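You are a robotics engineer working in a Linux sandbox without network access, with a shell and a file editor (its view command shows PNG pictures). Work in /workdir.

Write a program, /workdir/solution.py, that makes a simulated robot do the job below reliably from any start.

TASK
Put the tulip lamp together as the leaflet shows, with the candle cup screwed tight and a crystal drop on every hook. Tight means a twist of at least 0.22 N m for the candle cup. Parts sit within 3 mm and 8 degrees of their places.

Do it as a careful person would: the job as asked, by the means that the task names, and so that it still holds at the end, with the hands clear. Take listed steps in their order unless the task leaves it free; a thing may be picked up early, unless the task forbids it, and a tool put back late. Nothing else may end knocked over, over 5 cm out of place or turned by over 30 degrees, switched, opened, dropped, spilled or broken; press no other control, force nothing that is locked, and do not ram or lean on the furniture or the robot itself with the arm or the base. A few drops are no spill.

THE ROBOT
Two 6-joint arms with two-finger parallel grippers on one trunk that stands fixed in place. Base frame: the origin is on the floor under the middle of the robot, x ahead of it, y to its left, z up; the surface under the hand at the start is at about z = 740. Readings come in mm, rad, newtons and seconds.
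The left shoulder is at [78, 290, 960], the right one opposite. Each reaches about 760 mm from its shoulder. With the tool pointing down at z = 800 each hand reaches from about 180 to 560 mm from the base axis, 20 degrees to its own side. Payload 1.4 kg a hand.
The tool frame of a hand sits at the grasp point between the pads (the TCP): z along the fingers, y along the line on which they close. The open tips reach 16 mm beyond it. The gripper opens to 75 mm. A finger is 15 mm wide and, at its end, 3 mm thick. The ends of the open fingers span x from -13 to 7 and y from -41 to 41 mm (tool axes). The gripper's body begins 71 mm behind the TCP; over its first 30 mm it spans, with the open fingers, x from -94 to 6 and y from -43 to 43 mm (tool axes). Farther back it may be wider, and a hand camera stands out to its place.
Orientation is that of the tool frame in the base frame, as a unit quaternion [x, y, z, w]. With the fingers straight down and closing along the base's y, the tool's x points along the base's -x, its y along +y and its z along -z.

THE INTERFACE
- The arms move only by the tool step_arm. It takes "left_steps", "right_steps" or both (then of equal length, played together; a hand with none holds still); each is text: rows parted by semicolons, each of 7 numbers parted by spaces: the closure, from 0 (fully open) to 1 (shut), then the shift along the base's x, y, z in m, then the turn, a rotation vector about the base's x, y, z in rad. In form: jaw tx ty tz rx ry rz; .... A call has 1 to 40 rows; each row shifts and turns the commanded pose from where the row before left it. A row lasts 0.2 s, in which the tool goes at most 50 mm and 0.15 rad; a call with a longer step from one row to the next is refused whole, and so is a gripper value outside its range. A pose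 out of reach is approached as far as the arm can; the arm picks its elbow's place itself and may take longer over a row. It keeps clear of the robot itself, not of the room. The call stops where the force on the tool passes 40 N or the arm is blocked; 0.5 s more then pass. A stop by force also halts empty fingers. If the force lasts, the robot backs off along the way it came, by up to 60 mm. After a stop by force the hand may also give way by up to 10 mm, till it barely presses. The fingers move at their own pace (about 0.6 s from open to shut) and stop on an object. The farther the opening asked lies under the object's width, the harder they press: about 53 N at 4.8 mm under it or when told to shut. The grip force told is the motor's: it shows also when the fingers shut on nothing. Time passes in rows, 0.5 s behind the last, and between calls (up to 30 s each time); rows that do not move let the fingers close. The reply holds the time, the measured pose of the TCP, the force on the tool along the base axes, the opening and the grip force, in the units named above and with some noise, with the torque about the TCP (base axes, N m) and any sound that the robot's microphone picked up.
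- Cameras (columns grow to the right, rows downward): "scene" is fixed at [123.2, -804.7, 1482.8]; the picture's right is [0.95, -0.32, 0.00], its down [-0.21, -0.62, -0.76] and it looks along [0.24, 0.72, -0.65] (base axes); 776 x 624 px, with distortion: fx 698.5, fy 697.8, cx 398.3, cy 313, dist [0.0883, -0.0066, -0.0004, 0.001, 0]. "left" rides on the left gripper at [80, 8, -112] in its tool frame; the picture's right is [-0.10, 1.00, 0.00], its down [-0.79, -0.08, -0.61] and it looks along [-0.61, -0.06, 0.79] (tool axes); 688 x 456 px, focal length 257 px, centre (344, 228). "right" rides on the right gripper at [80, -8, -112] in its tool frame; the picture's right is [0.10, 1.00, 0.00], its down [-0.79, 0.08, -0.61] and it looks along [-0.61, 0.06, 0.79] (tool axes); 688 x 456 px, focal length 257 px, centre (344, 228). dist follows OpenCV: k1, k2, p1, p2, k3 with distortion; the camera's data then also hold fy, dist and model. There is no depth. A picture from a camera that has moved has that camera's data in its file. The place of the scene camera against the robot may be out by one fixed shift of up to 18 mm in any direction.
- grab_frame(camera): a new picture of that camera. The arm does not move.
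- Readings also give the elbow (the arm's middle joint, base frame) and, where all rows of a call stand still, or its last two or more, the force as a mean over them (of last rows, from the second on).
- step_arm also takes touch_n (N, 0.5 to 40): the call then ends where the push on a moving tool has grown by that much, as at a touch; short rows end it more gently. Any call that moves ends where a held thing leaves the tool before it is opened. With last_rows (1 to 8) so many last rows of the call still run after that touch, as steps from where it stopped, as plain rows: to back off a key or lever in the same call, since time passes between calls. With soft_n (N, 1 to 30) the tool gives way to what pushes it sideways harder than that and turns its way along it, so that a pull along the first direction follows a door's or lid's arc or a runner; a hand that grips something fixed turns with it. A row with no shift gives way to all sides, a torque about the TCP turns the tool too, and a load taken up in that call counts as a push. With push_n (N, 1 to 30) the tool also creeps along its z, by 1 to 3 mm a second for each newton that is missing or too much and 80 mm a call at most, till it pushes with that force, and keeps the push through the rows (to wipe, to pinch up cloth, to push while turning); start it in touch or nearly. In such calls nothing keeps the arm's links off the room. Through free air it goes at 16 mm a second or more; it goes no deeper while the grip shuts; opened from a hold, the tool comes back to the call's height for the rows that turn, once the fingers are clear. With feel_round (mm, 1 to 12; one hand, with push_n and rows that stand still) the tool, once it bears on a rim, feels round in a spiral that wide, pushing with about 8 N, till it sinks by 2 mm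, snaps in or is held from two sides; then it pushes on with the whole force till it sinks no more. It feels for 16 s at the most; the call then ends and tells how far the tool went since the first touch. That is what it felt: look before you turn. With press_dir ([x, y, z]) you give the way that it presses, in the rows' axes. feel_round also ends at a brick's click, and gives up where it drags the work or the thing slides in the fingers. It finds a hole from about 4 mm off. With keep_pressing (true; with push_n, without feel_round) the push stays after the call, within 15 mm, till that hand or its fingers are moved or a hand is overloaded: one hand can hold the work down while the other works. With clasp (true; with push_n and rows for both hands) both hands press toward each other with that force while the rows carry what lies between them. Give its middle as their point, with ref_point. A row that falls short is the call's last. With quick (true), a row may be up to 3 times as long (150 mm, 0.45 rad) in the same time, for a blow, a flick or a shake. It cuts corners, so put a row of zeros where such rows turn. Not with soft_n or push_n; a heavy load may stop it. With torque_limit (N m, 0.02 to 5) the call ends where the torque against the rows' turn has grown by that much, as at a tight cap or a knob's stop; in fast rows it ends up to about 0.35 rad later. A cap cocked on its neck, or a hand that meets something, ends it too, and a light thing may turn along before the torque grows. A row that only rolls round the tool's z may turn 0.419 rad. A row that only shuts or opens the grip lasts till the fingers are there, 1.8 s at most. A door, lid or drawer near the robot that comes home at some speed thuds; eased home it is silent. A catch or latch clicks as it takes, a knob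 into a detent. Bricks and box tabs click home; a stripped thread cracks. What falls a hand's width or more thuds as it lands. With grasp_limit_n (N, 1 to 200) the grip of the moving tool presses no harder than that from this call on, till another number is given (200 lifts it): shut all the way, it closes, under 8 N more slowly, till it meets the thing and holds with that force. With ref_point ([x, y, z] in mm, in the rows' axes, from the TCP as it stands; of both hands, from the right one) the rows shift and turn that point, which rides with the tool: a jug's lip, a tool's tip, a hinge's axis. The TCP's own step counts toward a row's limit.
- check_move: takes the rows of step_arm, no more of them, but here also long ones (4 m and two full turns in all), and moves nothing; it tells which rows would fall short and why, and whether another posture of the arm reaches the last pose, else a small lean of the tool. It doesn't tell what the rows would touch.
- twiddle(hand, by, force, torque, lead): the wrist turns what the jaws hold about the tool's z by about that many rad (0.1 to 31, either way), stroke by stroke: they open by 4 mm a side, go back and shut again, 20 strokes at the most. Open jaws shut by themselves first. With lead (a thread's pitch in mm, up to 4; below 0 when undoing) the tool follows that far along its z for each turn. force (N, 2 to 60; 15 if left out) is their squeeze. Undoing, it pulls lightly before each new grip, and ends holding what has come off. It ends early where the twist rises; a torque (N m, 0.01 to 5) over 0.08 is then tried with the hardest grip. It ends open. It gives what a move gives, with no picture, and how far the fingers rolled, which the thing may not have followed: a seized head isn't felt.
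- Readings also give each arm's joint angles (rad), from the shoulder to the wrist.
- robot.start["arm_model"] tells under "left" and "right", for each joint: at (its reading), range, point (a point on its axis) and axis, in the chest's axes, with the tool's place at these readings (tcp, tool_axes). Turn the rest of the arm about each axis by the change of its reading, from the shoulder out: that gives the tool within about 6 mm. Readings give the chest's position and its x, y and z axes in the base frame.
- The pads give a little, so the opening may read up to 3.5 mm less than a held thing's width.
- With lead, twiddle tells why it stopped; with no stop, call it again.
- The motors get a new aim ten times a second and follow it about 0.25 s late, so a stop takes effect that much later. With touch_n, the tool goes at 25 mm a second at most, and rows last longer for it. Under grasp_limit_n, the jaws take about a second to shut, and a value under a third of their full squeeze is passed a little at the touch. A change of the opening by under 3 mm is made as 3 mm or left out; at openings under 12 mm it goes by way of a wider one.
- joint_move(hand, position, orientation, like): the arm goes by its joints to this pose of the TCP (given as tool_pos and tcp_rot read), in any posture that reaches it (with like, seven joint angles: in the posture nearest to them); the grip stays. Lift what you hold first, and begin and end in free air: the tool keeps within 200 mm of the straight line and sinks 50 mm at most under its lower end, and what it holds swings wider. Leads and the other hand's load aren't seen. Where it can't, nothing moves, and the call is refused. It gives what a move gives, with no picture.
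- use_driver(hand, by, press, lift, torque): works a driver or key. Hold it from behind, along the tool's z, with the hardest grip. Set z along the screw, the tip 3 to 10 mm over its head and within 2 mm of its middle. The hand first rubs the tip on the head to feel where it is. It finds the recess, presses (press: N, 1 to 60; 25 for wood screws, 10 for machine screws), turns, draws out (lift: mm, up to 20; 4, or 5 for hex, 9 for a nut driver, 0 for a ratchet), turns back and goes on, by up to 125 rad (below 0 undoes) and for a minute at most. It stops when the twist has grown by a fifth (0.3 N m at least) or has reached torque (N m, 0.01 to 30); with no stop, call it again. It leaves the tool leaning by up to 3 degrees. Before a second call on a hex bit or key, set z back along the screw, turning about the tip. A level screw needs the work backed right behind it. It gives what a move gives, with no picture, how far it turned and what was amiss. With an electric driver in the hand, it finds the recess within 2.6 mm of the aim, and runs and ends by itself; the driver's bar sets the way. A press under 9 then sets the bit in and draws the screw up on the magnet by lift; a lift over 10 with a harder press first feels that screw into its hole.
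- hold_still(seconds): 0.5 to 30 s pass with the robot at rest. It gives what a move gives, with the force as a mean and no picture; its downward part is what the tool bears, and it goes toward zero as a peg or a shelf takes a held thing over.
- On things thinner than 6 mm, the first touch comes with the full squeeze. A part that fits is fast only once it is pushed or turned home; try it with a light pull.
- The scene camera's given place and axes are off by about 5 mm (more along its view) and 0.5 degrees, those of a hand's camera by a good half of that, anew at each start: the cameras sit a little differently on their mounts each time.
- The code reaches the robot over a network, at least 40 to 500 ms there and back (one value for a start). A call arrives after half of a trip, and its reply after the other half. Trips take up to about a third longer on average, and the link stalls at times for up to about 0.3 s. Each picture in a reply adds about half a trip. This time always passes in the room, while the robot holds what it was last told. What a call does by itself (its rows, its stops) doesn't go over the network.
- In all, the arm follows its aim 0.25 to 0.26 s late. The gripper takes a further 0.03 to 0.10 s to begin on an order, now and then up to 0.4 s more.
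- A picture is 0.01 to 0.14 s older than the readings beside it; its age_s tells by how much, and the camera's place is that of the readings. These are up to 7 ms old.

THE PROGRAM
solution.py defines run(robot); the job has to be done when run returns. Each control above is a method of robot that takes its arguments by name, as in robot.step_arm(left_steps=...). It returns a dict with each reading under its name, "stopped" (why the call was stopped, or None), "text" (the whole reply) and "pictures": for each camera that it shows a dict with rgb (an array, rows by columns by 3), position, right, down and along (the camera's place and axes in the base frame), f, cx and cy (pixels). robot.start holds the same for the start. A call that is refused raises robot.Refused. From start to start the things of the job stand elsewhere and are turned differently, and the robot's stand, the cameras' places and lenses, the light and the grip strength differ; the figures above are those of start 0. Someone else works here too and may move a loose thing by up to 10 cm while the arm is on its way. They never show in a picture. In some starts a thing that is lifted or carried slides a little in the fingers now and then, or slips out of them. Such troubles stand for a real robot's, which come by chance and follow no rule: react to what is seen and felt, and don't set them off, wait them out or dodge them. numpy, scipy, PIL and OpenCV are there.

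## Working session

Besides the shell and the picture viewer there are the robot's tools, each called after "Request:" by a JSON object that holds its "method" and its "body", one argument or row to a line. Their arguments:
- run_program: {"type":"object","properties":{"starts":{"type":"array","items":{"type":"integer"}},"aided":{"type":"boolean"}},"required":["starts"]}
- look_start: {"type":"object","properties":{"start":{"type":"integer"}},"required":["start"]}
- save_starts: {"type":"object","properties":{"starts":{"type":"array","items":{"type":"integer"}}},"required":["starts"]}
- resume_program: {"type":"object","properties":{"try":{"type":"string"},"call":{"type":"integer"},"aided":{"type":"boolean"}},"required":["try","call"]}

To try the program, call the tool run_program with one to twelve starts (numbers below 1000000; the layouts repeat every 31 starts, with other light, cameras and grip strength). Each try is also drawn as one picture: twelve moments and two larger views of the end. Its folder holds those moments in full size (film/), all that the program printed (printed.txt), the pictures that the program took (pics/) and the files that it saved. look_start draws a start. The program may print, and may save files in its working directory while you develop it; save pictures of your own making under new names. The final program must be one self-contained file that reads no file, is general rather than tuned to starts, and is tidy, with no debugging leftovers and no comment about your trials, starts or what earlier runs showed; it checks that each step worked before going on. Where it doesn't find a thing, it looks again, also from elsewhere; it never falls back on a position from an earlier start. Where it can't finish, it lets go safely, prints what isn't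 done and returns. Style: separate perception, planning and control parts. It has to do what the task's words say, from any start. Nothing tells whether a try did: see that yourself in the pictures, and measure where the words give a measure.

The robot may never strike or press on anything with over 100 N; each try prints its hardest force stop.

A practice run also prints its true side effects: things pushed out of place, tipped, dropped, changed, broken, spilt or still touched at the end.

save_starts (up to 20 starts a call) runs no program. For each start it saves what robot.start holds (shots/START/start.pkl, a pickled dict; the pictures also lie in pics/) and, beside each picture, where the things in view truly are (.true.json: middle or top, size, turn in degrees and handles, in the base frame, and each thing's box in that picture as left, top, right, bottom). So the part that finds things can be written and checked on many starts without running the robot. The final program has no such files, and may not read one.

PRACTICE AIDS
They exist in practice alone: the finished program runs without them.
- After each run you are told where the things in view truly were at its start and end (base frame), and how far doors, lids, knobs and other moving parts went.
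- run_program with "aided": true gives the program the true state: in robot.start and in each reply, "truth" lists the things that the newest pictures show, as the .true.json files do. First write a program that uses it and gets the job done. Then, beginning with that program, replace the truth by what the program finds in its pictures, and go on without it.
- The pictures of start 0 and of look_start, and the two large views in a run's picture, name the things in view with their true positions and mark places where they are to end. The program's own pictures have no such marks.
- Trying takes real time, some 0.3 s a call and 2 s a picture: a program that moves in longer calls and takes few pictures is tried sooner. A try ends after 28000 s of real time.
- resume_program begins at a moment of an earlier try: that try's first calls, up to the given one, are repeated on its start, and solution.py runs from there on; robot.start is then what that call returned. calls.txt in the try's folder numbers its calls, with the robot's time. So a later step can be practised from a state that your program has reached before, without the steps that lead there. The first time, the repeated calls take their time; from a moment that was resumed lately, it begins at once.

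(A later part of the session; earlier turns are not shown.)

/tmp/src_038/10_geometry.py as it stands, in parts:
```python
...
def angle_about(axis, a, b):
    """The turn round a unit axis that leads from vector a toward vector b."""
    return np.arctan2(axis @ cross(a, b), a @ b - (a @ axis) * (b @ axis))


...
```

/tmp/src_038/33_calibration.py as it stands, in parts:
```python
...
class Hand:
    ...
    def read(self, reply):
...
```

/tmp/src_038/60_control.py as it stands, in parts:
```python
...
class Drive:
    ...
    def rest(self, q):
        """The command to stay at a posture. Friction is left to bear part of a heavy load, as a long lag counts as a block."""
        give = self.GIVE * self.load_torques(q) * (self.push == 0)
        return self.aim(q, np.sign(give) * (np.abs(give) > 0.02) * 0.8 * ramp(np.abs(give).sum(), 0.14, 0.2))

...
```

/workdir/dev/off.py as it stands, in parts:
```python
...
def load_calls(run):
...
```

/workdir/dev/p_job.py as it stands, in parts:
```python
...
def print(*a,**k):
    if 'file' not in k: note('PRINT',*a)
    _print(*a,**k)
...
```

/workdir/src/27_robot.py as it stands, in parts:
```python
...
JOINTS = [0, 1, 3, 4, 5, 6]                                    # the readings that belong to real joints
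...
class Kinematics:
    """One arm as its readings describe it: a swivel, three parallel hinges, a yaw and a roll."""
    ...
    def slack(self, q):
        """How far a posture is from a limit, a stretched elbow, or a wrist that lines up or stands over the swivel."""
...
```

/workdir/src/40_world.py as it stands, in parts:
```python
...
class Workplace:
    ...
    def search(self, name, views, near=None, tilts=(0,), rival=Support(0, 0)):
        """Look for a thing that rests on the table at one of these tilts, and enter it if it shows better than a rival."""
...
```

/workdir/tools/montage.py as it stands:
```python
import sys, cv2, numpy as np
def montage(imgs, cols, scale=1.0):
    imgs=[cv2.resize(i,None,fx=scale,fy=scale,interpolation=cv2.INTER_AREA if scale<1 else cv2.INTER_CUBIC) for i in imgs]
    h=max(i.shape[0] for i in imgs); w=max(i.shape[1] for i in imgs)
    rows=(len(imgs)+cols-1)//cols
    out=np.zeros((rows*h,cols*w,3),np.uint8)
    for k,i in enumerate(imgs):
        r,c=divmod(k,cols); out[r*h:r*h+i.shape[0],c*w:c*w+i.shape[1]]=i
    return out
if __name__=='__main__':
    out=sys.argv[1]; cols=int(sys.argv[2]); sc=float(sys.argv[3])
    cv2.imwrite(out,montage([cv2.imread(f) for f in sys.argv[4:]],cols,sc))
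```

View /workdir/runs/041_start154/film.png

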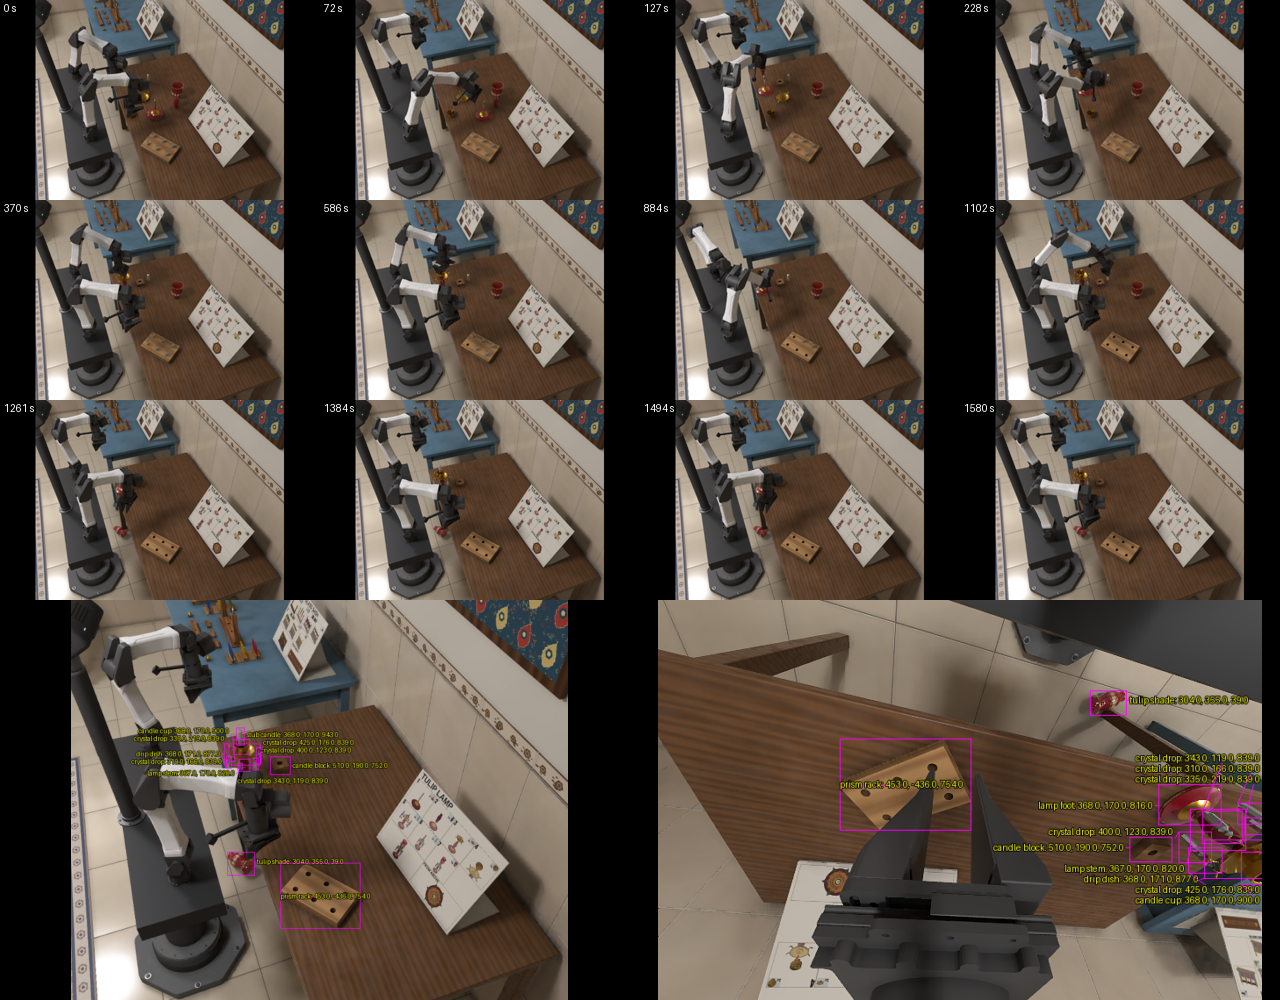

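```bash
cd /workdir && sed -n 470,492p runs/041_start154/calls.txt | cut -c1-260; grep -n "^ 47[3-9]\|^ 48[0-4]" runs/041_start154/log.txt | cut -c1-220; python3 dev/ov.py 041_start154 1 2 476 478 482 484 488 489
```

```text
470 1133.7 s step_arm
471 1136.2 s step_arm
472 1136.6 s grab_frame
473 1137.1 s grab_frame
474 1139.4 s step_arm
475 1144.9 s step_arm
476 1145.2 s grab_frame
477 1148.0 s step_arm
478 1148.4 s grab_frame
479 1151.3 s step_arm
480 1152.8 s step_arm
481 1155.3 s step_arm
482 1155.6 s grab_frame
483 1157.9 s step_arm
484 1158.3 s grab_frame
485 1162.0 s step_arm
486 1167.8 s step_arm
487 1173.8 s step_arm
488 1174.2 s grab_frame
489 1174.7 s grab_frame
490 1178.3 s step_arm
491 1179.4 s joint_move
492 1180.7 s step_arm
588: 473  1136s  229c  look LR fo:68/1379 sh:39/170 di:69/871 cu:69/344 dr4:87/169 dr6:80/155 ho:73/84 | candle[ -0.3  -0.  162.6] lean0.1 TRUE c[0. 0.] z163.0 t0 ft0 | drop 6 eye r57.7 side1.7 z-0.4 lean2.3 c[25.3 52.3]
589: 473  1136s  229c fit shade
590: 473  1136s  229c  bring shade
591: 473  1136s  229c   make_handy shade
592: 473  1136s  229c   pick_up shade
593: 473  1136s  230c    approach shade Pick(right,tilt50,az68) [..1]
594: 474  1139s  230c     jaws R (26,) -> 26.4
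595: 475  1145s  230c     follow R miss[-0.1  1.1 -0.3] q[  2   6 -16  18   2   0] bias[ 3  7 -5  0  1  0] load[0 0 0 0] F[-3  0  0] 
596: 476  1145s  230c     look R sh:80/205 | candle[ -0.2  -0.1 162.6] lean0.1 TRUE c[0. 0.] z163.0 t0 ft0 | drop 6 eye r57.7 side1.7 z-0.4 lean2.3 c[25.3 52.3] z61.7 TRUE c[25. 52.] z62.0 t2 ft0
597: 477  1148s  230c     follow R miss[-0.4  0.5 -1.3] q[ 1  3 -5  7  3 -3] bias[ 3  8 -7  0  2 -1] load[0 0 0 0] F[-2  0  0] 
598: 478  1148s  230c     look R sh:82/209 | candle[ -0.2  -0.1 162.6] lean0.1 TRUE c[0. 0.] z163.0 t0 ft0 | drop 6 eye r57.7 side1.7 z-0.4 lean2.3 c[25.3 52.3] z61.7 TRUE c[25. 52.] z62.0 t2 ft0
599: 479  1151s  230c     follow R miss[ -3.8   0.4 -15.6] q[  1  28 -15  28  -1  -5] bias[  3  13 -12   5   2  -3] load[0 0 0 0] F[-7  0  1] 
600: 479  1151s  230c     trim R 13.44
601: 480  1153s  230c    jaws R (0, 200) -> 0.5
602: 481  1155s  230c    follow R miss[ 5.5  1.  15.7] q[  0  -7 -23 -19  -2   0] bias[  3  11 -18   0   2  -3] load[40 25 10  6] F[ 4  0 -1] 
603: 482  1155s  230c    look R sh:76/184 | shade[ 345.1 -218.4   13.8] lean6.3 TRUE c[ 348. -218.] z2.0 t7 ft0
604: 483  1158s  230c    follow R miss[ 1.5  0.1 -1.8] q[  0  11 -13  -1   2  -1] bias[  3  11 -22  -1   2  -3] load[40 25 10  6] F[-2 -1 -1] 
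605: 484  1158s  230c     search block False 
606: 484  1158s  230c    look R sh:74/185 bl:4/10 | shade[ 341.9 -218.9   40.8] lean7.2 TRUE c[ 344. -219.] z34.0 t7 ft0
607: 484  1158s  230c   park L [..14]
```

```bash
cd /workdir && cat src/60_control.py
```

```text
# ======================================================================
# Control: moving joints that are soft and stick
# ======================================================================

class Drive:
    """Commands one arm, leading each joint by what its friction swallows."""

    SLACK = np.array([0.0072, 0.008, 0.007, 0.012, 0.0135, 0.0105])     # rad, at no load
    SLACK_PER_TORQUE = np.array([0, 0.0016, 0.0015, 0.008, 0.004, 0])   # rad per N m
    DROOP_PER_TORQUE = np.array([0, 0.00045, 0.00055, 0.002, 0.002, 0])
    GIVE = np.array([0.0125, 0.0125, 0.0125, 0.085, 0.085, 0.085])            # rad per N m of load
    PULSE_YIELD = 0.42          # how far a joint goes per rad that a one-row pulse exceeds its sticking

    def __init__(self, hand):
        self.hand = hand
        self.command = hand.q.copy()
        self.closure = 1 - hand.opening / FULL_OPENING
        self.bias = np.zeros(6)
        self.push = 0.0             # N, straight down

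    def load_torques(self, q):
        """What the weight of the thing held, or the hand's push, puts on each joint."""
        held = self.hand.held
        T, points, axes = self.hand.kinematics.chain(q)
        point = apply(T @ held.frame.local(), held.shape.middle) if held else T[:3, 3]
        weight = 9.81 * MASSES[kind_of(held.name)] if held else 0.0
        return (weight - self.push) * (np.cross(point - points, -UP) * axes).sum(1) / 1000

    def aim(self, q, sense=0):
        """The command that holds a posture, or that drags the joints to it in the given senses."""
        own, load = self.hand.kinematics.weight_torques(q), self.load_torques(q)
        slack = self.SLACK + self.SLACK_PER_TORQUE * np.abs(own + load)
        command = q + self.bias + sense * slack - self.DROOP_PER_TORQUE * own - self.GIVE * load
        return np.clip(command, *self.hand.kinematics.range.T)

    def rest(self, q):
        """The command to stay at a posture. Friction is left to bear part of a heavy load, as a long lag counts as a block."""
        give = self.GIVE * self.load_torques(q) * (self.push == 0)
        return self.aim(q, np.sign(give) * (np.abs(give) > 0.02) * 0.8 * ramp(np.abs(give).sum(), 0.14, 0.2))

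    def commands_along(self, postures):
        """A command for each posture; joints that have next to no way to go are left to stick."""
        anchor, sense, commands = self.hand.q, np.zeros(6), []
        moving = np.ptp(np.r_[[anchor], postures], axis=0) > 0.002
        for q in postures:
            change = np.where(moving & (np.abs(q - anchor) > 0.0003), q - anchor, 0)
            sense, anchor = np.where(change == 0, sense, np.sign(change)), anchor + change
            commands.append(self.aim(q, sense))
        return commands

    def pulse(self, change):
        """Commands that make joints slip by these small angles and stick again."""
        q, sense = self.hand.q, np.sign(change)
        return [self.aim(q), self.aim(q, sense) + 0.004 * sense + change / self.PULSE_YIELD, self.aim(q + change)]

    def rows(self, commands):
        """The rows that give these commands, as (closure, shift, turn)."""
        rows, before = [], self.hand.kinematics.forward(self.command)
        for self.command in commands:
            after = self.hand.kinematics.forward(self.command)
            step = difference(before, after)
            pieces = int(max(np.linalg.norm(step[:3]) / 49, np.linalg.norm(step[3:]) / 0.148)) + 1
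            rows += [np.r_[self.closure, step[:3] / 1000 / pieces, step[3:] / pieces]] * pieces
            before = after
        return rows

    def learn(self, goal, joints, gain):
        """Take part of a free move's miss as lasting."""
        self.bias = np.clip(self.bias + gain * joints * np.clip(goal - self.hand.q, -0.015, 0.015), -0.05, 0.05)


class Motion:
    """Plays paths on the robot and keeps the hands' readings fresh."""

    def __init__(self, robot, hands):
        self.robot, self.hands = robot, hands
        self.drives = {hand: Drive(hand) for hand in hands}
        self.reply = robot.start

    def _take(self, reply):
        self.reply = reply
        for hand in self.hands:
            hand.read(reply)
        return reply

    def _play(self, hand, commands, **options):
        """Returns why the call stopped, or None."""
        rows = self.drives[hand].rows(commands)
        for first in range(0, len(rows), 40):
            text = "; ".join(" ".join(f"{x:.7f}" for x in row) for row in rows[first:first + 40])
            reply = self._take(self.robot.step_arm(**{f"{hand.name}_steps": text}, **options))
            stopped = reply["stopped"] or ("out of reach" if "out of reach" in reply["text"] else None)
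            lost = hand.held if hand.held and not hand.grips() else None
            if lost:
                lost.frame.seat(lost.frame.world(), loose(0, 0))
                hand.held = None
            if stopped:
                self.resume(hand)
            if lost:
                raise Trouble(f"the {lost.name} slipped out")
            if stopped:
                return stopped
        return None

    def resume(self, hand):
        """After a call that ended where it chose to, make the command the present posture."""
        drive = self.drives[hand]
        drive.command = drive.rest(hand.q)
        T = hand.kinematics.forward(drive.command)
        try:
            self._take(self.robot.joint_move(
                hand=hand.name, position=T[:3, 3].tolist(), orientation=Rotation.from_matrix(T[:3, :3]).as_quat().tolist(),
                like=list(self.reply[f"{hand.name}_joint angles"])))
        except self.robot.Refused:
            drive.command = hand.q.copy()

    def follow(self, hand, path, speed=200.0, free=True, **options):
        """Go through postures at about this speed in mm/s. Returns why the call stopped, or None."""
        drive, start = self.drives[hand], hand.q
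        commands = drive.commands_along(timed(hand.kinematics, [start] + list(path), speed))
        stopped = self._play(hand, commands + commands[-1:] * 2 + [drive.rest(path[-1])] * free, **options)
        if free and not stopped:
            drive.learn(path[-1], np.abs(path[-1] - start) > 0.012, 0.35)
        return stopped

    def relax(self, hand):
        """Stop pressing on whatever the hand touches."""
        self._play(hand, [self.drives[hand].aim(hand.q)])

    def bear_down(self, hand, force):
        """Push straight down with this force, also through the moves that follow."""
        drive, commands = self.drives[hand], []
        if force != drive.push:
            for drive.push in np.linspace(drive.push, force, 5)[1:]:
                commands.append(drive.aim(hand.q))
            self._play(hand, commands)

    def nudge(self, hand, change):
        """Move joints by a few mrad."""
        drive = self.drives[hand]
        change = np.where(np.abs(change) > 0.001, change, 0)
        goal = hand.q + change
        self._play(hand, drive.pulse(change))
        drive.learn(goal, change != 0, 0.8)

    def jaws(self, hand, opening, force=200):
        drive = self.drives[hand]
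        drive.closure = float(np.clip(1 - opening / FULL_OPENING, 0, 1))
        self._play(hand, [drive.command] * 2, grasp_limit_n=force)

    def twist(self, hand):
        """How hard the hand turns clockwise, seen from above."""
        return self.reply[f"{hand.name}_moment"][2]


def timed(kinematics, path, speed, row_time=0.2):
    """Postures a row apart along a path, easing in and out."""
    path = np.array(path)
    poses = [kinematics.forward(q) for q in path]
    steps = np.array([difference(a, b) for a, b in zip(poses, poses[1:])])
    lengths = np.max([np.linalg.norm(steps[:, :3], axis=1), 300 * np.linalg.norm(steps[:, 3:], axis=1),
                      300 * np.abs(np.diff(path, axis=0)).max(1)], axis=0) + 1e-6
    way = np.r_[0, np.cumsum(lengths)]
    count = int(way[-1] / (speed * row_time)) + 1
    ease = [0.3, 0.7] if count > 2 else []
    pace = np.array(ease + [1.0] * (count - len(ease)) + ease[::-1])
    stops = np.cumsum(pace) / pace.sum() * way[-1]
    return np.transpose([np.interp(stops, way, joint) for joint in path.T])
```

View /workdir/view/m.png

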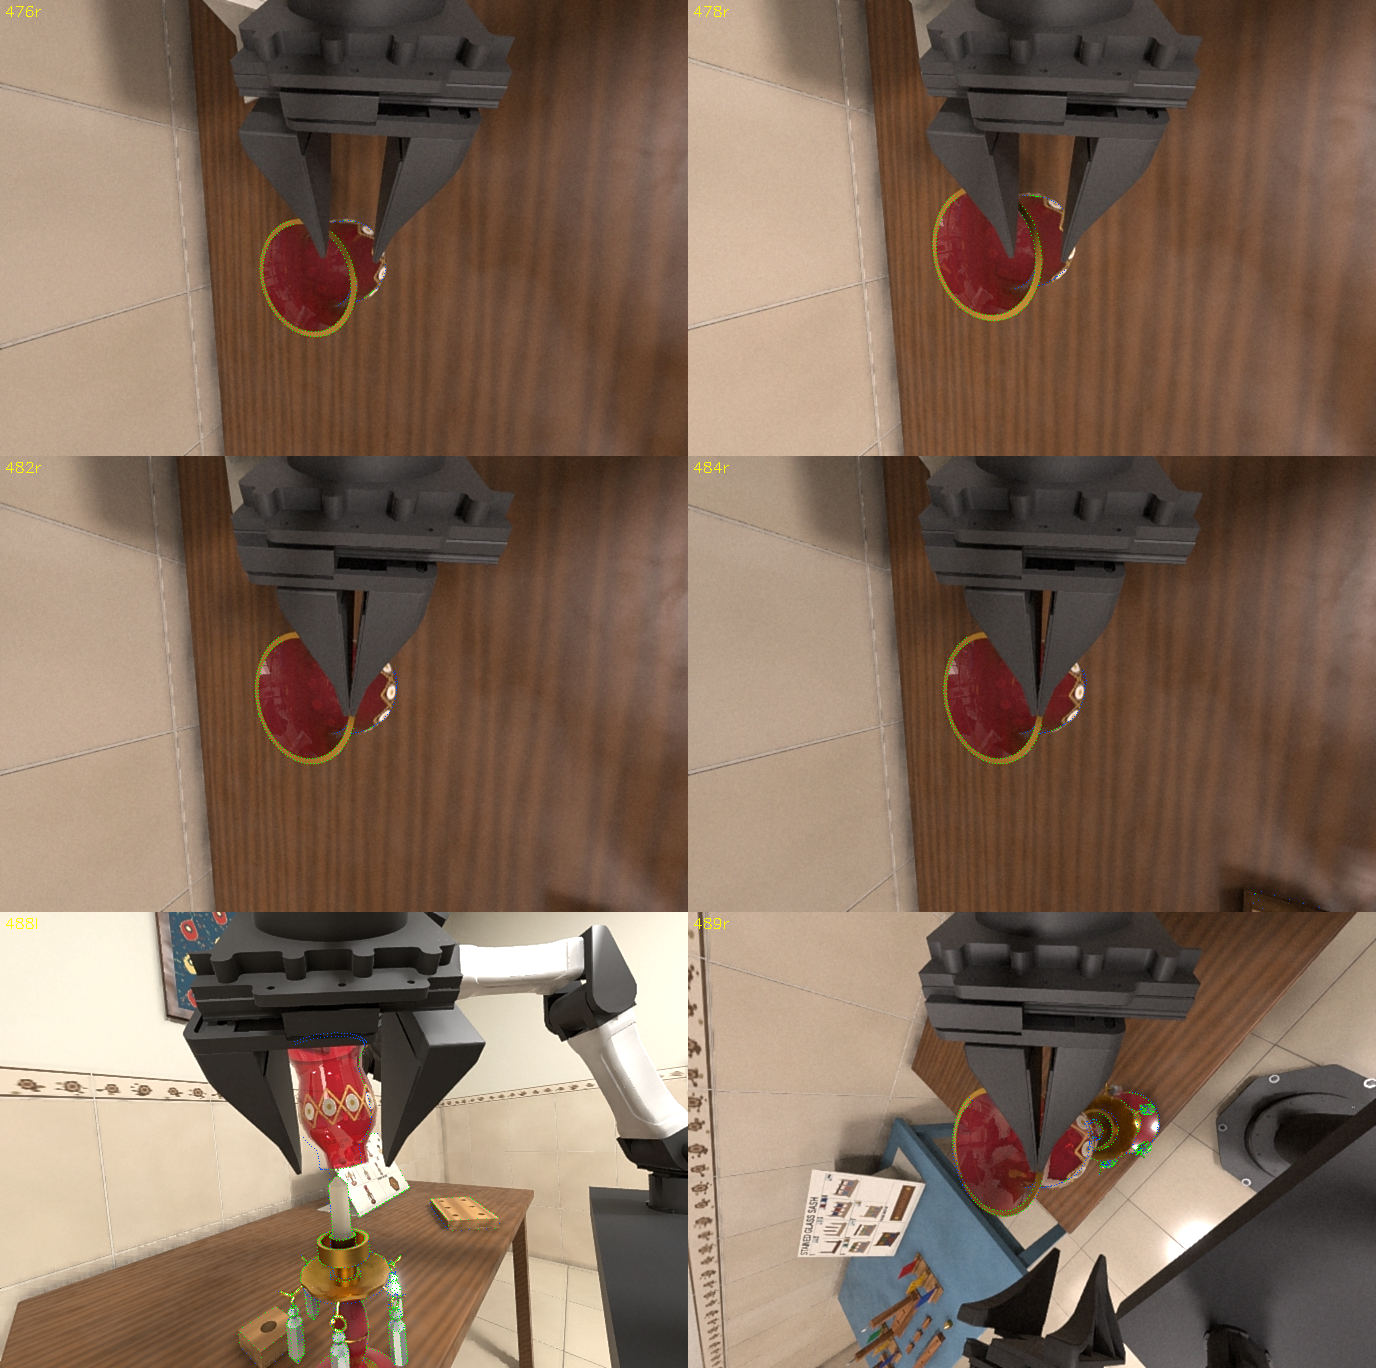

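```bash
cd /workdir && sed -n 55,141p src/27_robot.py; cat dev/harness.py | head -60; grep -n "def " dev/off.py
```

```text
class Kinematics:
    """One arm as its readings describe it: a swivel, three parallel hinges, a yaw and a roll."""

    def __init__(self, model, chest):
        self.range = np.array(model["range"])[JOINTS]
        self.rest = np.array(model["at"])[JOINTS]
        self.points = np.array(model["point"])[JOINTS] + chest
        self.axes = unit(np.array(model["axis"])[JOINTS])
        self.tool = pose(np.array(model["tcp"]) + chest, nearest_rotation(np.transpose(model["tool_axes"])))
        self.start_tool = self.tool
        self.tool, self.points, self.axes = self.chain(MID_POSTURE)
        self.rest = MID_POSTURE
        self.wrist = self.points[5] + self.axes[5] * ((self.points[4] - self.points[5]) @ self.axes[5])
        self.spans = np.diff([*self.points[:4], self.wrist], axis=0) @ (1, 0, 1j)       # in the arm's own plane
        self.links = [rod(np.linalg.norm(self.points[k + 1] - self.points[k]), 43) for k in (1, 2, 3)]

    def chain(self, q):
        """The tool's pose, and a point on each joint's axis with its direction."""
        R, t = np.eye(3), np.zeros(3)
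        points, axes = np.empty((6, 3)), np.empty((6, 3))
        for k, (point, axis) in enumerate(zip(self.points, self.axes)):
            points[k], axes[k] = R @ point + t, R @ axis
            R = R @ rotation(axis * (q[k] - self.rest[k]))
            t = points[k] - R @ point
        return pose(t, R) @ self.tool, points, axes

    def forward(self, q):
        return self.chain(q)[0]

    def jacobian(self, q):
        T, points, axes = self.chain(q)
        return np.r_[np.cross(axes, T[:3, 3] - points).T, axes.T]

    def joints(self, T):
        """The posture that reaches a pose, whatever the joints' ranges, or None."""
        P, A = self.points, self.axes
        motion = T @ inverse(self.tool)
        wrist = apply(motion, self.wrist)
        swivel = angle_about(A[0], self.wrist - P[0], wrist - P[0])
        back = rotation(-swivel * A[0])
        R, wrist = back @ motion[:3, :3], P[0] + back @ (wrist - P[0])
        yaw = np.arcsin(np.clip((A[1] @ R @ A[5]) * (A[1] @ cross(A[4], A[5])), -1, 1))
        pitch = angle_about(A[1], A[5], R @ A[5])
        pitched = rotation(pitch * A[1])
        roll = angle_about(A[5], A[4], (pitched @ rotation(yaw * A[4])).T @ R @ A[4])
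        span = wrist - pitched @ (self.wrist - P[3]) - P[1]
        upper, fore = P[2] - P[1], P[3] - P[2]
        cosine = (span @ span - upper @ upper - fore @ fore) / (2 * np.sqrt((upper @ upper) * (fore @ fore)))
        if abs(cosine) > 0.995:
            return None
        elbow = np.arccos(cosine) - angle_about(A[1], upper, fore)
        shoulder = angle_about(A[1], upper + rotation(elbow * A[1]) @ fore, span)
        return self.rest + [swivel, shoulder, elbow, wrap(pitch - shoulder - elbow), yaw, roll]

    def slack(self, q):
        """How far a posture is from a limit, a stretched elbow, or a wrist that lines up or stands over the swivel."""
        if q is None:
            return -1.0
        bend = angle_about(self.axes[1], self.points[2] - self.points[1], self.points[3] - self.points[2])
        radius = (self.spans[0] + self.spans[1:] @ np.exp(-1j * np.cumsum(q[1:4] - self.rest[1:4]))).real
        return min((q - self.range[:, 0]).min(), (self.range[:, 1] - q).min(), (radius - 45) / 150,
                   (bend + q[2] - self.rest[2] - 0.15) / 2, 1.4 - abs(q[4] - np.pi / 2))

    def posture(self, angles, position, quaternion, elbow):
        """The joint angles that agree best with all of an arm's readings."""
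        q = np.array(angles)[JOINTS]
        T, points, axes = self.chain(q)
        elbow_rows = np.cross(axes, points[2] - points).T * [1, 1, 0, 0, 0, 0]
        rows = np.r_[np.eye(6), self.jacobian(q), elbow_rows]
        errors = np.r_[np.zeros(6), difference(T, pose(position, Rotation.from_quat(quaternion).as_matrix())),
                       elbow - points[2]]
        noise = np.repeat([1e-3, 1e-3, 0.07, 7e-4, 0.1], 3)
        return q + np.linalg.lstsq(rows / noise[:, None], errors / noise, rcond=None)[0]

    def weight_torques(self, q):
        """What the arm's own weight puts on each joint, in N m."""
        T, points, axes = self.chain(q)
        centres = np.r_[(points[1:3] + points[2:4]) / 2, apply(T, [(-43, 0, -190), (-43, 0, -100)])]
        carried = np.arange(6)[:, None] <= [1, 2, 3, 5]
        arms = np.cross(centres - points[:, None], -UP)
        return 9.81e-3 * (np.einsum("jkc,jc->jk", arms, axes) * carried) @ LINK_MASSES

    def link_solids(self, q):
        """The upper arm, forearm and wrist, each as a shape with its pose."""
        _, points, axes = self.chain(q)
        ends = [points[2], points[3], points[4] + 12 * axes[4]]
        return [(link, between(start, end)) for link, start, end in zip(self.links, points[1:4], ends)]
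# ---- development harness (never part of the final program) ----
import pickle, time, os, sys
np.set_printoptions(precision=1, suppress=True, linewidth=200)
_LOG = open('log.txt', 'w', buffering=1)
class Recorder:
    """Logs every call so that a run can be replayed offline."""
    def __init__(s, robot, n=0):
        s.robot, s.start, s.Refused, s.n = robot, robot.start, robot.Refused, n
        s.out = open('calls.pkl', 'wb'); s.keep('start', {}, robot.start); s.truth = {}; s.clock = 0
    def keep(s, name, args, reply):
        r = dict(reply); r['pictures'] = {c: {k: v for k, v in p.items() if k != 'rgb'} for c, p in reply.get('pictures', {}).items()}
        pickle.dump((s.n, name, args, r), s.out); s.out.flush()
    def __getattr__(s, name):
        def call(**args):
            reply = getattr(s.robot, name)(**args); s.n += 1; s.keep(name, args, reply)
            s.clock = reply.get('clock', s.clock)
            if name == 'grab_frame' and 'truth' in reply: s.truth = reply['truth']
            if reply.get('stopped') or 'out of reach' in reply.get('text','') or name == 'twiddle' or 'feel_round' in args or 'sound' in reply.get('text', '') or 'heard' in reply.get('text', '') or 'microph' in reply.get('text', ''):
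                note('REPLY', name, reply.get('stopped'), '|', ' '.join(l for l in reply.get('text', '').split('\n') if not l.startswith(('left_', 'right_', 'chest', 'clock')))[:400])
            return reply
        return call
REC = None
def note(*a):
    print('%4d %5.0fs %4.0fc' % (REC.n if REC else 0, REC.clock if REC else 0, time.process_time()), *a, file=_LOG)
8:def truth_of(s):
17:def draw(view,fit=None,bodies=None,z=3,crop=None,flip=True,gain=1.4):
31:def tool_of(r,h): return pose(r[h+'_tool_pos'],Rotation.from_quat(r[h+'_tcp_rot']).as_matrix())
32:def load_calls(run):
43:def with_rgb(run,n,reply):
46:def survey_views(run):
60:    def __init__(s,run):
62:def replay_survey(run,upto=999):
72:def gauge_errors(W,s):
78:def load_snap(path):
82:def load_state(run,n):
```

```bash
cd /workdir && sed -n 1,45p dev/off.py; sed -n 78,100p dev/off.py; cat > /tmp/a.py <<'E'
exec(open('/workdir/dev/off.py').read())
C=load_calls('041_start154')
st=C[0][3]
K=Kinematics(st['arm_model']['right'],np.array(st['chest position']))
print(K.range)
bend = angle_about(K.axes[1], K.points[2] - K.points[1], K.points[3] - K.points[2]); print('bend0',bend-K.rest[2])
for n,name,a,r in C[474:492]:
    if 'right_joint angles' in r:
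        q=np.array(r['right_joint angles'])[JOINTS]
        print(n,name,np.round(q,3).tolist(),'slack %.3f'%K.slack(q),r['right_tool_pos'],r['right_opening'],r['right_wrist_force'])
E
python3 /tmp/a.py
```

```text
"offline helpers"
import glob,pickle,json,sys,time
for f in sorted(glob.glob('/workdir/src/*.py')): exec(compile(open(f).read(),f,'exec'))
sys.path.insert(0,'/workdir/tools'); sys.path.insert(0,'/workdir/dev')
from montage import montage
np.set_printoptions(precision=2,suppress=True,linewidth=200)
NAMES={'lamp foot':'foot','lamp stem':'stem','drip dish':'dish','crystal drop':'drop','stub candle':'candle','tulip shade':'shade','candle cup':'cup','prism rack':'rack','candle block':'block','leaflet':'leaflet'}
def truth_of(s):
    T={}
    for c in ('scene','left','right'):
        for t in json.load(open(f'/workdir/shots/{s%31}/pics/000_{c}.true.json'))['things']: T[(t['name'],tuple(t['centre']))]=t
    out=[]
    for t in T.values():
        n=NAMES[t['name']]; yaw=t['yaw']*DEG+(np.pi/2 if n in('rack','leaflet') else 0)
        out.append((n,upright(t['centre'][0],t['centre'][1],yaw,t['foot_top_z'][0])))
    return out
def draw(view,fit=None,bodies=None,z=3,crop=None,flip=True,gain=1.4):
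    im=cv2.resize(np.clip(view.rgb[...,::-1]*gain,0,255).astype(np.uint8),None,fx=z,fy=z,interpolation=cv2.INTER_CUBIC)
    P=lambda p:(int(round((p[0]+.5)*z-.5)),int(round((p[1]+.5)*z-.5)))
    if fit is not None:
        for m in fit.matches:
            if m.view is view:
                e,_,px,_=fit.residuals(m)
                for p,t,s,ee in zip(px,m.target,m.strength,e):
                    cv2.circle(im,P(p),1 if z>2 else 0,(0,255,0) if s>0.3 and abs(ee)<1.2 else (255,80,0),-1)
    for b in bodies or []:
        for p in view.visible_outline(b,bodies)[1]: cv2.circle(im,P(p),1 if z>2 else 0,(255,255,0),-1)
    if crop is not None:
        x,y,r=crop; im=cv2.getRectSubPix(im,(int(2*r*z),int(2*r*z)),(float(x*z),float(y*z)))
    return np.ascontiguousarray(im[::-1,::-1]) if flip else im
def tool_of(r,h): return pose(r[h+'_tool_pos'],Rotation.from_quat(r[h+'_tcp_rot']).as_matrix())
def load_calls(run):
    out=[]
    with open(f'{run}/calls.pkl','rb') as f:
        while True:
            try: out.append(pickle.load(f))
            except Exception: break
    files=[f for f in sorted(glob.glob(f'{run}/pics/*.png'),key=lambda f:int(f.split('/')[-1].split('_')[0])) if '/000_' not in f]
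    for n,name,args,r in out[::-1]:
        for c,p in r.get('pictures',{}).items():
            p['file']=f'{run}/pics/000_{c}.png' if name=='start' else (files.pop() if files else None)
    return out
def with_rgb(run,n,reply):
    r=dict(reply); r['pictures']={c:dict(p,rgb=cv2.imread(p['file'])[...,::-1].copy()) for c,p in reply['pictures'].items()}
    return r
def load_snap(path):
    import types
    m=types.ModuleType('<run_path>'); m.__dict__.update(globals()); sys.modules['<run_path>']=m
    return pickle.load(open(glob.glob('/workdir/runs/'+path+'*')[0],'rb'))
def load_state(run,n):
    import types
    m=types.ModuleType('<run_path>'); m.__dict__.update(globals()); sys.modules['<run_path>']=m
    return pickle.load(open(f'/tmp/st_{run}_{n}.pkl','rb'))Traceback (most recent call last):
  File "/tmp/a.py", line 2, in <module>
    C=load_calls('041_start154')
  File "<string>", line 34, in load_calls
FileNotFoundError: [Errno 2] No such file or directory: '041_start154/calls.pkl'
```

```bash
cd /workdir && sed -i "s#load_calls('041#load_calls('runs/041#" /tmp/a.py && python3 /tmp/a.py
```

```text
[[-2.58  3.02]
 [-1.54  2.06]
 [ 0.03  3.05]
 [-1.54  1.54]
 [ 0.03  3.11]
 [-2.06  2.06]]
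bend0 -0.2400703156747237
474 step_arm [0.73, -0.154, 2.337, -0.342, 1.545, -0.028] slack 0.717 [381.5, -7.9, 1022.7] 26.4 [-0.8, 0.5, -0.8]
475 step_arm [0.131, 1.086, 0.92, 0.433, 0.894, 1.834] slack 0.225 [660.8, -82.0, 906.8] 26.4 [-2.6, -0.2, 0.4]
477 step_arm [0.171, 1.197, 0.787, 0.431, 0.915, 1.876] slack 0.183 [671.6, -58.2, 886.3] 26.4 [-1.7, 0.4, 0.0]
479 step_arm [0.185, 1.244, 0.693, 0.435, 0.925, 1.894] slack 0.151 [681.1, -48.0, 892.1] 26.4 [-6.7, 0.0, 0.7]
480 step_arm [0.185, 1.253, 0.679, 0.454, 0.913, 1.892] slack 0.144 [678.6, -46.8, 890.5] 0.5 [3.5, 0.0, 3.5]
481 step_arm [0.185, 1.237, 0.621, 0.576, 0.911, 1.892] slack 0.115 [673.0, -48.1, 906.8] 0.5 [4.2, 0.0, -1.3]
483 step_arm [0.185, 1.222, 0.539, 0.675, 0.911, 1.892] slack 0.074 [671.2, -48.3, 934.0] 0.5 [-2.4, -0.6, -0.9]
485 step_arm [0.185, 1.223, 0.536, 0.677, 0.911, 1.892] slack 0.073 [671.3, -47.9, 934.5] 0.5 [2.1, 0.0, -0.9]
486 step_arm [0.745, 0.407, 1.152, 0.817, 0.84, 1.791] slack 0.268 [325.0, 139.5, 1150.6] 0.5 [-0.4, -0.8, -1.7]
487 step_arm [0.745, 0.407, 1.15, 0.817, 0.838, 1.791] slack 0.268 [325.4, 139.3, 1150.9] 0.5 [-0.9, -0.8, -2.1]
490 step_arm [0.74, 0.349, 1.269, 0.667, 0.819, 1.778] slack 0.281 [323.7, 137.1, 1154.3] 0.0 [-0.1, 1.3, -0.6]
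491 joint_move [0.744, 0.351, 1.267, 0.667, 0.819, 1.778] slack 0.281 [322.6, 138.1, 1154.5] 0.0 [-2.0, -2.3, -2.3]
```

```bash
cd /workdir && cat > tools/stat_pick.py <<'E'
"stat_pick.py RUNPREFIX... [-k kind]: the last reach before each grip"
import sys,glob,re
args=sys.argv[1:]; kind=None
if '-k' in args: i=args.index('-k'); kind=args[i+1]; del args[i:i+2]
for pre in args:
  for f in sorted(glob.glob(f'/workdir/runs/{pre}*/log.txt')):
    L=open(f).read().split('\n')
    for i,l in enumerate(L):
        m=re.search(r'approach (\w+)( \d)? (Pick\(.*?\))',l)
        if not m or (kind and m.group(1)!=kind): continue
        last=None;out=None
        for j in range(i+1,min(i+25,len(L))):
            if ' approach ' in L[j] or '!!' in L[j]: break
            if ' follow ' in L[j] and out is None: last=re.search(r'miss\[(.*?)\] q\[(.*?)\]',L[j])
            if ' trim ' in L[j] and out is None: out=L[j].split()[-1]
            g=re.search(r'jaws . \(0.*-> ([\d.]+)',L[j])
            if g and out:
                miss=[float(x) for x in last.group(1).split()]; n=sum(x*x for x in miss)**.5
                if kind or n>5: print(f.split('/')[-2],l.split()[0],m.group(1),m.group(3),'miss',miss,'q',last.group(2),'trim',out,'jaw',g.group(1))
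                break
E
python3 tools/stat_pick.py 031 039 040 041 -k shade; echo; python3 tools/stat_pick.py 031 039 040 041; cat src/25_parts.py
```

```text
031_start101 431 shade Pick(left,tilt28,az-33) miss [-2.1, -0.5, -2.3] q   2  -6  18 -11   3   0 trim 0.87 jaw 2.6
031_start105 507 shade Pick(left,tilt28,az-33) miss [3.9, 1.9, 6.0] q  -5  -2 -16   5  -3  -1 trim 0.60 jaw 4.8
031_start112 466 shade Pick(left,tilt50,az-0) miss [1.3, -0.4, 2.8] q  1 -3  1 -6  5  2 trim 1.52 jaw 1.3
031_start112 485 shade Pick(left,tilt28,az-33) miss [-1.0, 2.7, -0.3] q -3 -5  9  4  2  3 trim 0.81 jaw 5.4
031_start117 471 shade Pick(left,tilt28,az-33) miss [1.0, 0.6, 0.2] q  0  0  0 -6  0 -1 trim 1.16 jaw 4.9
031_start93 424 shade Pick(left,tilt28,az-33) miss [0.5, -0.9, 0.8] q  2 -1 -1 -1  1  1 trim 1.26 jaw 3.1
031_start94 470 shade Pick(left,tilt28,az33) miss [1.7, -0.1, 1.9] q  1 -2 -1 -6  2 -2 trim 0.46 jaw 1.4
031_start98 425 shade Pick(left,tilt50,az0) miss [0.4, -1.5, -2.3] q  2  7 -7  2 -2  0 trim 1.73 jaw 2.6
031_start98 443 shade Pick(right,tilt28,az-33) miss [-0.3, 0.2, 0.7] q  0 -3  3 -2 -2 -1 trim 0.38 jaw 4.4
039_start11 524 shade Pick(left,tilt24,az0) miss [-0.7, -2.0, 4.6] q  3 -8 -2  5 -3  2 trim 0.79 jaw 1.2
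039_start11 570 shade Pick(left,tilt24,az0) miss [1.0, -0.5, 1.3] q  2  0 -5  2  5  3 trim 1.58 jaw 3.1
039_start11 657 shade Pick(left,tilt28,az33) miss [1.6, -2.2, -0.6] q  4  6 -6 -1 -1 -2 trim 0.55 jaw 4.4
039_start15 627 shade Pick(left,tilt28,az-33) miss [2.6, 1.0, -1.8] q  -1  16 -11  -1  -2  -2 trim 0.23 jaw 3.3
039_start15 651 shade Pick(left,tilt28,az-33) miss [3.6, 1.3, -0.3] q  -1  11 -14   0  -2  -2 trim 0.94 jaw 3.6
039_start4 497 shade Pick(right,tilt28,az-33) miss [1.3, -3.8, -0.6] q -5 -9 17 -2  0 -8 trim 1.62 jaw 2.9
039_start4 524 shade Pick(right,tilt28,az-33) miss [2.1, -0.5, 3.2] q -3 -5  0  0  1 -1 trim 0.32 jaw 4.0
039_start6 564 shade Pick(left,tilt38,az-55) miss [1.4, -0.4, 0.9] q  3 -2  0 -5  8  5 trim 1.74 jaw 3.6
039_start6 605 shade Pick(right,tilt34,az49) miss [1.8, -0.4, 1.6] q -1  0 -6  0  3  2 trim 0.63 jaw 3.9
039_start9 824 shade Pick(left,tilt28,az33) miss [-0.3, 0.4, 0.2] q  0 -1  1  1  2  2 trim 0.44 jaw 4.4
039_start9 847 shade Pick(left,tilt28,az33) miss [0.1, -0.2, -1.1] q  1  3  2 -5  1  0 trim 0.69 jaw 4.1
040_start131 459 shade Pick(left,tilt28,az-33) miss [-1.4, -0.8, 0.4] q  -2 -10  12  -7  -6  -1 trim 1.58 jaw 3.8
040_start131 682 shade Pick(left,tilt28,az33) miss [0.0, -0.5, -3.3] q  1 14 -8  3  2 -1 trim 0.48 jaw 4.0
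040_start138 418 shade Pick(left,tilt28,az-33) miss [-0.1, -0.4, -0.6] q  2  2 -2  3  4  2 trim 0.24 jaw 4.7
040_start140 402 shade Pick(right,tilt24,az0) miss [1.9, 0.3, 1.8] q  -2   3 -12   3  -4   2 trim 1.02 jaw 4.8
040_start140 434 shade Pick(right,tilt28,az-33) miss [0.8, -0.3, -0.1] q -2 -1  2 -3  0 -5 trim 0.63 jaw 1.4
040_start141 489 shade Pick(left,tilt28,az-33) miss [0.5, -0.6, 0.0] q  3  0 -2  1  7  4 trim 0.69 jaw 4.5
040_start142 465 shade Pick(left,tilt28,az33) miss [-1.1, 0.5, 0.8] q   2 -10  17  -9   5   1 trim 1.15 jaw 4.3
040_start144 438 shade Pick(left,tilt28,az-33) miss [3.0, 1.3, 1.3] q  -2   5 -15   7   2   0 trim 0.03 jaw 4.4
040_start146 423 shade Pick(left,tilt38,az-55) miss [0.5, -0.6, 1.1] q  0  3 -9  7 -3 -1 trim 1.25 jaw 4.1
041_start149 431 shade Pick(left,tilt28,az-33) miss [0.5, -1.1, -0.3] q  3  1  0 -1  0  6 trim 1.00 jaw 1.5
041_start150 467 shade Pick(left,tilt28,az33) miss [0.2, 0.1, 0.1] q  0  0  0 -1  2 -1 trim 0.28 jaw 2.1
041_start151 398 shade Pick(left,tilt28,az-33) miss [0.9, 0.6, 1.4] q -1 -1 -1 -2  0  1 trim 1.51 jaw 4.3
041_start152 408 shade Pick(left,tilt28,az-33) miss [3.1, 0.0, 3.0] q  3 -2 -6 -4  0  5 trim 0.44 jaw 2.6
041_start152 438 shade Pick(right,tilt28,az-33) miss [-2.3, -1.3, -2.9] q  2 -2 12 -2  0  1 trim 1.29 jaw 3.5
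041_start153 460 shade Pick(left,tilt28,az33) miss [-0.4, 3.3, -2.1] q  -8   2  -3  11 -12   0 trim 0.76 jaw 4.1
041_start154 473 shade Pick(right,tilt50,az68) miss [-3.8, 0.4, -15.6] q   1  28 -15  28  -1  -5 trim 13.44 jaw 0.5
041_start176 405 shade Pick(left,tilt38,az55) miss [0.8, -0.8, -0.1] q  0  0  1 -5 -4 -3 trim 1.11 jaw 4.5

031_start105 507 shade Pick(left,tilt28,az-33) miss [3.9, 1.9, 6.0] q  -5  -2 -16   5  -3  -1 trim 0.60 jaw 4.8
031_start98 92 dish Pick(right,tilt40,az0) miss [-1.9, -1.9, -4.5] q  1  3  8 -2  5 -1 trim 3.65 jaw 30.7
031_start98 207 drop Pick(right,tilt55,az0) miss [4.2, -1.7, -4.9] q   0  29 -22  -2   6   4 trim 0.71 jaw 14.4
031_start98 342 drop Pick(right,tilt55,az0) miss [3.2, 0.5, -3.9] q   0  19 -18   4  -2  -1 trim 1.68 jaw 14.8
039_start11 470 candle Pick(left,tilt65,az0) miss [-3.2, 0.1, -4.0] q  1  0  8  7 -1  0 trim 1.53 jaw 19.2
039_start11 524 shade Pick(left,tilt24,az0) miss [-0.7, -2.0, 4.6] q  3 -8 -2  5 -3  2 trim 0.79 jaw 1.2
039_start15 62 stem Pick(right,tilt75,az0) miss [3.0, 0.8, 5.1] q   1  -2 -21  12   4  -2 trim 1.08 jaw 37.8
039_start15 286 foot Pick(left,tilt15,az0) miss [3.1, 0.4, 4.2] q  -2  -2 -13   1   2   4 trim 0.82 jaw 54.3
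039_start15 574 candle Pick(left,tilt35,az0) miss [4.0, -3.7, 5.1] q   1   0 -16  -1  -2  -3 trim 2.52 jaw 18.9
039_start3 153 dish Pick(left,tilt30,az0) miss [-3.0, 0.5, -4.2] q  2  5  9 -7 -1 -1 trim 3.55 jaw 30.8
039_start4 62 stem Pick(left,tilt40,az0) miss [2.5, -3.2, 3.7] q   4  -4   0 -13   2   1 trim 1.64 jaw 38.9
039_start9 637 candle Pick(left,tilt45,az0) miss [3.6, 0.2, 5.3] q   1  -3 -19  13   1   0 trim 1.39 jaw 19.2
040_start146 202 foot Pick(right,tilt0,az0) miss [2.3, 1.1, -4.8] q -2 14 -5 -8 -3  0 trim 0.67 jaw 53.1
040_start146 279 foot Pick(right,tilt0,az0) miss [-1.2, -0.5, -6.2] q  1  7 12 -9  1  5 trim 1.29 jaw 54.0
040_start146 317 foot Pick(right,tilt0,az0) miss [0.8, 1.2, -9.3] q   0  17   8 -17  -2   1 trim 1.41 jaw 53.5
041_start150 331 drop Pick(left,tilt55,az0) miss [4.8, 0.3, 2.2] q  -5   6 -21  13   4  -6 trim 1.79 jaw 14.7
041_start154 439 candle Pick(left,tilt35,az0) miss [7.0, -0.8, 3.1] q   0   9 -25   0   2  -3 trim 0.78 jaw 19.0
041_start154 473 shade Pick(right,tilt50,az68) miss [-3.8, 0.4, -15.6] q   1  28 -15  28  -1  -5 trim 13.44 jaw 0.5
FOOT_PROFILE = [(0, 0, RED, 0), (54, 0, RED, 0), (58.3, 4, BRASS, 0), (56.3, 6.9, RED, 1), (44, 13, RED, 0),
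                (30, 18, BRASS, 1), (15, 25, BRASS, 0), (3.9, 27, PLAIN, 0), (3.9, 150.3, PLAIN, 0),
                (2.7, 151.7, PLAIN, 0), (0, 151.7, PLAIN, 0)]
STEM_HALF = [(5.4, 0), (13.6, 0), (13.6, 6.5), (9.8, 13.2), (15.6, 27.5), (18.2, 39)]
STEM_PROFILE = ([(r, z, RED, 0) for r, z in STEM_HALF + [(19, 50)]]
                + [(r, 100 - z, RED, r < 6) for r, z in STEM_HALF[::-1]] + [(5.4, 0, RED, 0)])
DISH_PROFILE = [(4.2, 0, BRASS, 0), (20, 0, BRASS, 0), (47, 9, BRASS, 0), (47.5, 13.2, BRASS, 0), (30, 4, BRASS, 0),
                (16, 3, BRASS, 0), (16, 10.5, BRASS, 1), (4.2, 10.5, BRASS, 1), (4.2, 0, BRASS, 0)]
CUP_PROFILE = [(0, 0, BRASS, 0), (13, 0, BRASS, 0), (13, 18, BRASS, 0), (27.2, 19.2, BRASS, 0),
               (27.5, 36.3, BRASS, 0), (23.5, 35.7, BRASS, 1), (23.5, 23, BRASS, 0), (13.5, 23, BRASS, 0),
               (13.6, 40.4, BRASS, 1), (10.3, 39.9, BRASS, 1), (10.3, 23, BRASS, 0), (0, 23, BRASS, 0)]
CANDLE_PROFILE = [(0, 0, WAX, 0), (10, 0, WAX, 0), (10, 72, WAX, 0), (2.5, 80, WAX, 0), (0, 80, WAX, 0)]
SHADE_PROFILE = [(20, 0, RED, 0), (22, 0, RED, 0), (22, 18, RED, 0), (32.2, 30.4, RED, 0), (38.7, 45, RED, 0),
                 (39, 60, RED, 0), (35.6, 80, RED, 0), (33, 97.5, RED, 0), (36, 110, RED, 0), (42.5, 119, BRASS, 1),
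                 (44.2, 120.7, BRASS, 0), (42.5, 122, BRASS, 0), (40.5, 121, RED, 1), (31, 97.5, RED, 0),
                 (37, 55, RED, 0), (20, 18, RED, 0), (20, 0, RED, 0)]
DROP_PROFILES = [[(0, 0), (8, 12), (8, 44), (2.9, 52)], [(2.9, 52), (5.8, 55.5), (2.4, 60)]]     # prism and bead
HOOK = np.array([(49.5, 7.8), (58.8, 3.9), (70.5, 12.0)])      # root, valley and tip, as (r, z) of the dish
EYE_HEIGHT, EYE_RADIUS = 66.8, 7.0
EYE_PLAY = 4.2                                                 # how far a hook can be off the eye's middle
RACK_HEIGHT = 28.0
SHADE_LIP, SHADE_FLARE = (39.0, 115.0), 24 * DEG               # (r, z) of the flared lip, and its lean


def hook_paths(hook):
    return [[level(k * 60 * DEG) * r + UP * z for r, z in hook] for k in range(6)]


def faceted(profile):
    return Block([level(k * 45 * DEG) * r + UP * z for r, z in profile for k in range(8 if r else 1)], GLASS)


def eye_path(height, radius):
    return [[(0, radius * np.sin(a), height + radius * np.cos(a)) for a in (np.arange(9) + 0.5) * 45 * DEG]]


SHAPES = {
    "foot": Shape(Lathe(FOOT_PROFILE)),
    "stem": Shape(Lathe(STEM_PROFILE)),
    "dish": Shape(Lathe(DISH_PROFILE), Wires(hook_paths(HOOK), 1.2, BRASS)),
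    "cup": Shape(Lathe(CUP_PROFILE)),
    "candle": Shape(Lathe(CANDLE_PROFILE)),
    "shade": Shape(Lathe(SHADE_PROFILE)),
    "drop": Shape(*map(faceted, DROP_PROFILES), Wires(eye_path(EYE_HEIGHT, EYE_RADIUS), 1.0, BRASS)),
    "rack": Shape(box((-65, -105, 0), (65, 105, RACK_HEIGHT), BEECH)),
    "block": Shape(box((-30, -30, 0), (30, 30, 25), BEECH)),
    "leaflet": Shape(slab([(-96, 4), (-93, 2), (45, 265), (48, 263)], 210, PALE),
                     slab([(-80, 0), (96, 0), (48, 240)], 150, PLAIN), spacing=25.0),
}
RACK_HOLES = [(x, y, 5.0) for x in (-35, 35) for y in (-70, 0, 70)]


MASSES = {"foot": 0.7, "stem": 0.08, "dish": 0.06, "cup": 0.05, "candle": 0.02, "shade": 0.06, "drop": 0.015}    # kg
ROD_TOP = 151.7
SEATS = {"stem": 30.0, "dish": 130.0, "cup": 140.0, "candle": 163.0, "shade": 163.0}     # heights on the foot
# The heights on the foot at which a part's lower end is clear of the lamp, and at which it begins to fit.
TOPS = {"stem": ROD_TOP, "dish": ROD_TOP, "cup": ROD_TOP, "candle": SEATS["cup"] + 40, "shade": SEATS["candle"] + 82}
ENTRIES = dict(TOPS, shade=SEATS["cup"] + 36)
THREAD_START = 143.5

# The tilts, in degrees, at which a part can come to rest when it has fallen over.
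FALLEN = {"stem": [90], "cup": [90, 52, 180], "candle": [90], "shade": [88, 180], "drop": [90]}


def kind_of(name):
    return name.split()[0]


def rest_tilt(name, T):
    """Of the tilts at which a thing can rest, the one nearest to this pose's."""
    return min([0] + FALLEN.get(kind_of(name), []), key=lambda tilt: abs(tilt * DEG - lean(T)))


def resting(kind, tilt):
    """The pose of a thing that rests on the origin, tilted toward x. A drop lies on one of its facets."""
    shape, R = SHAPES[kind], rotation([0, tilt * DEG, 0]) @ rotation(UP * (kind == "drop") * 22.5 * DEG)
    return pose(-(R @ shape.middle) * (1, 1, 0) - (shape.cloud @ R[2]).min() * UP, R) if tilt else np.eye(4)
```

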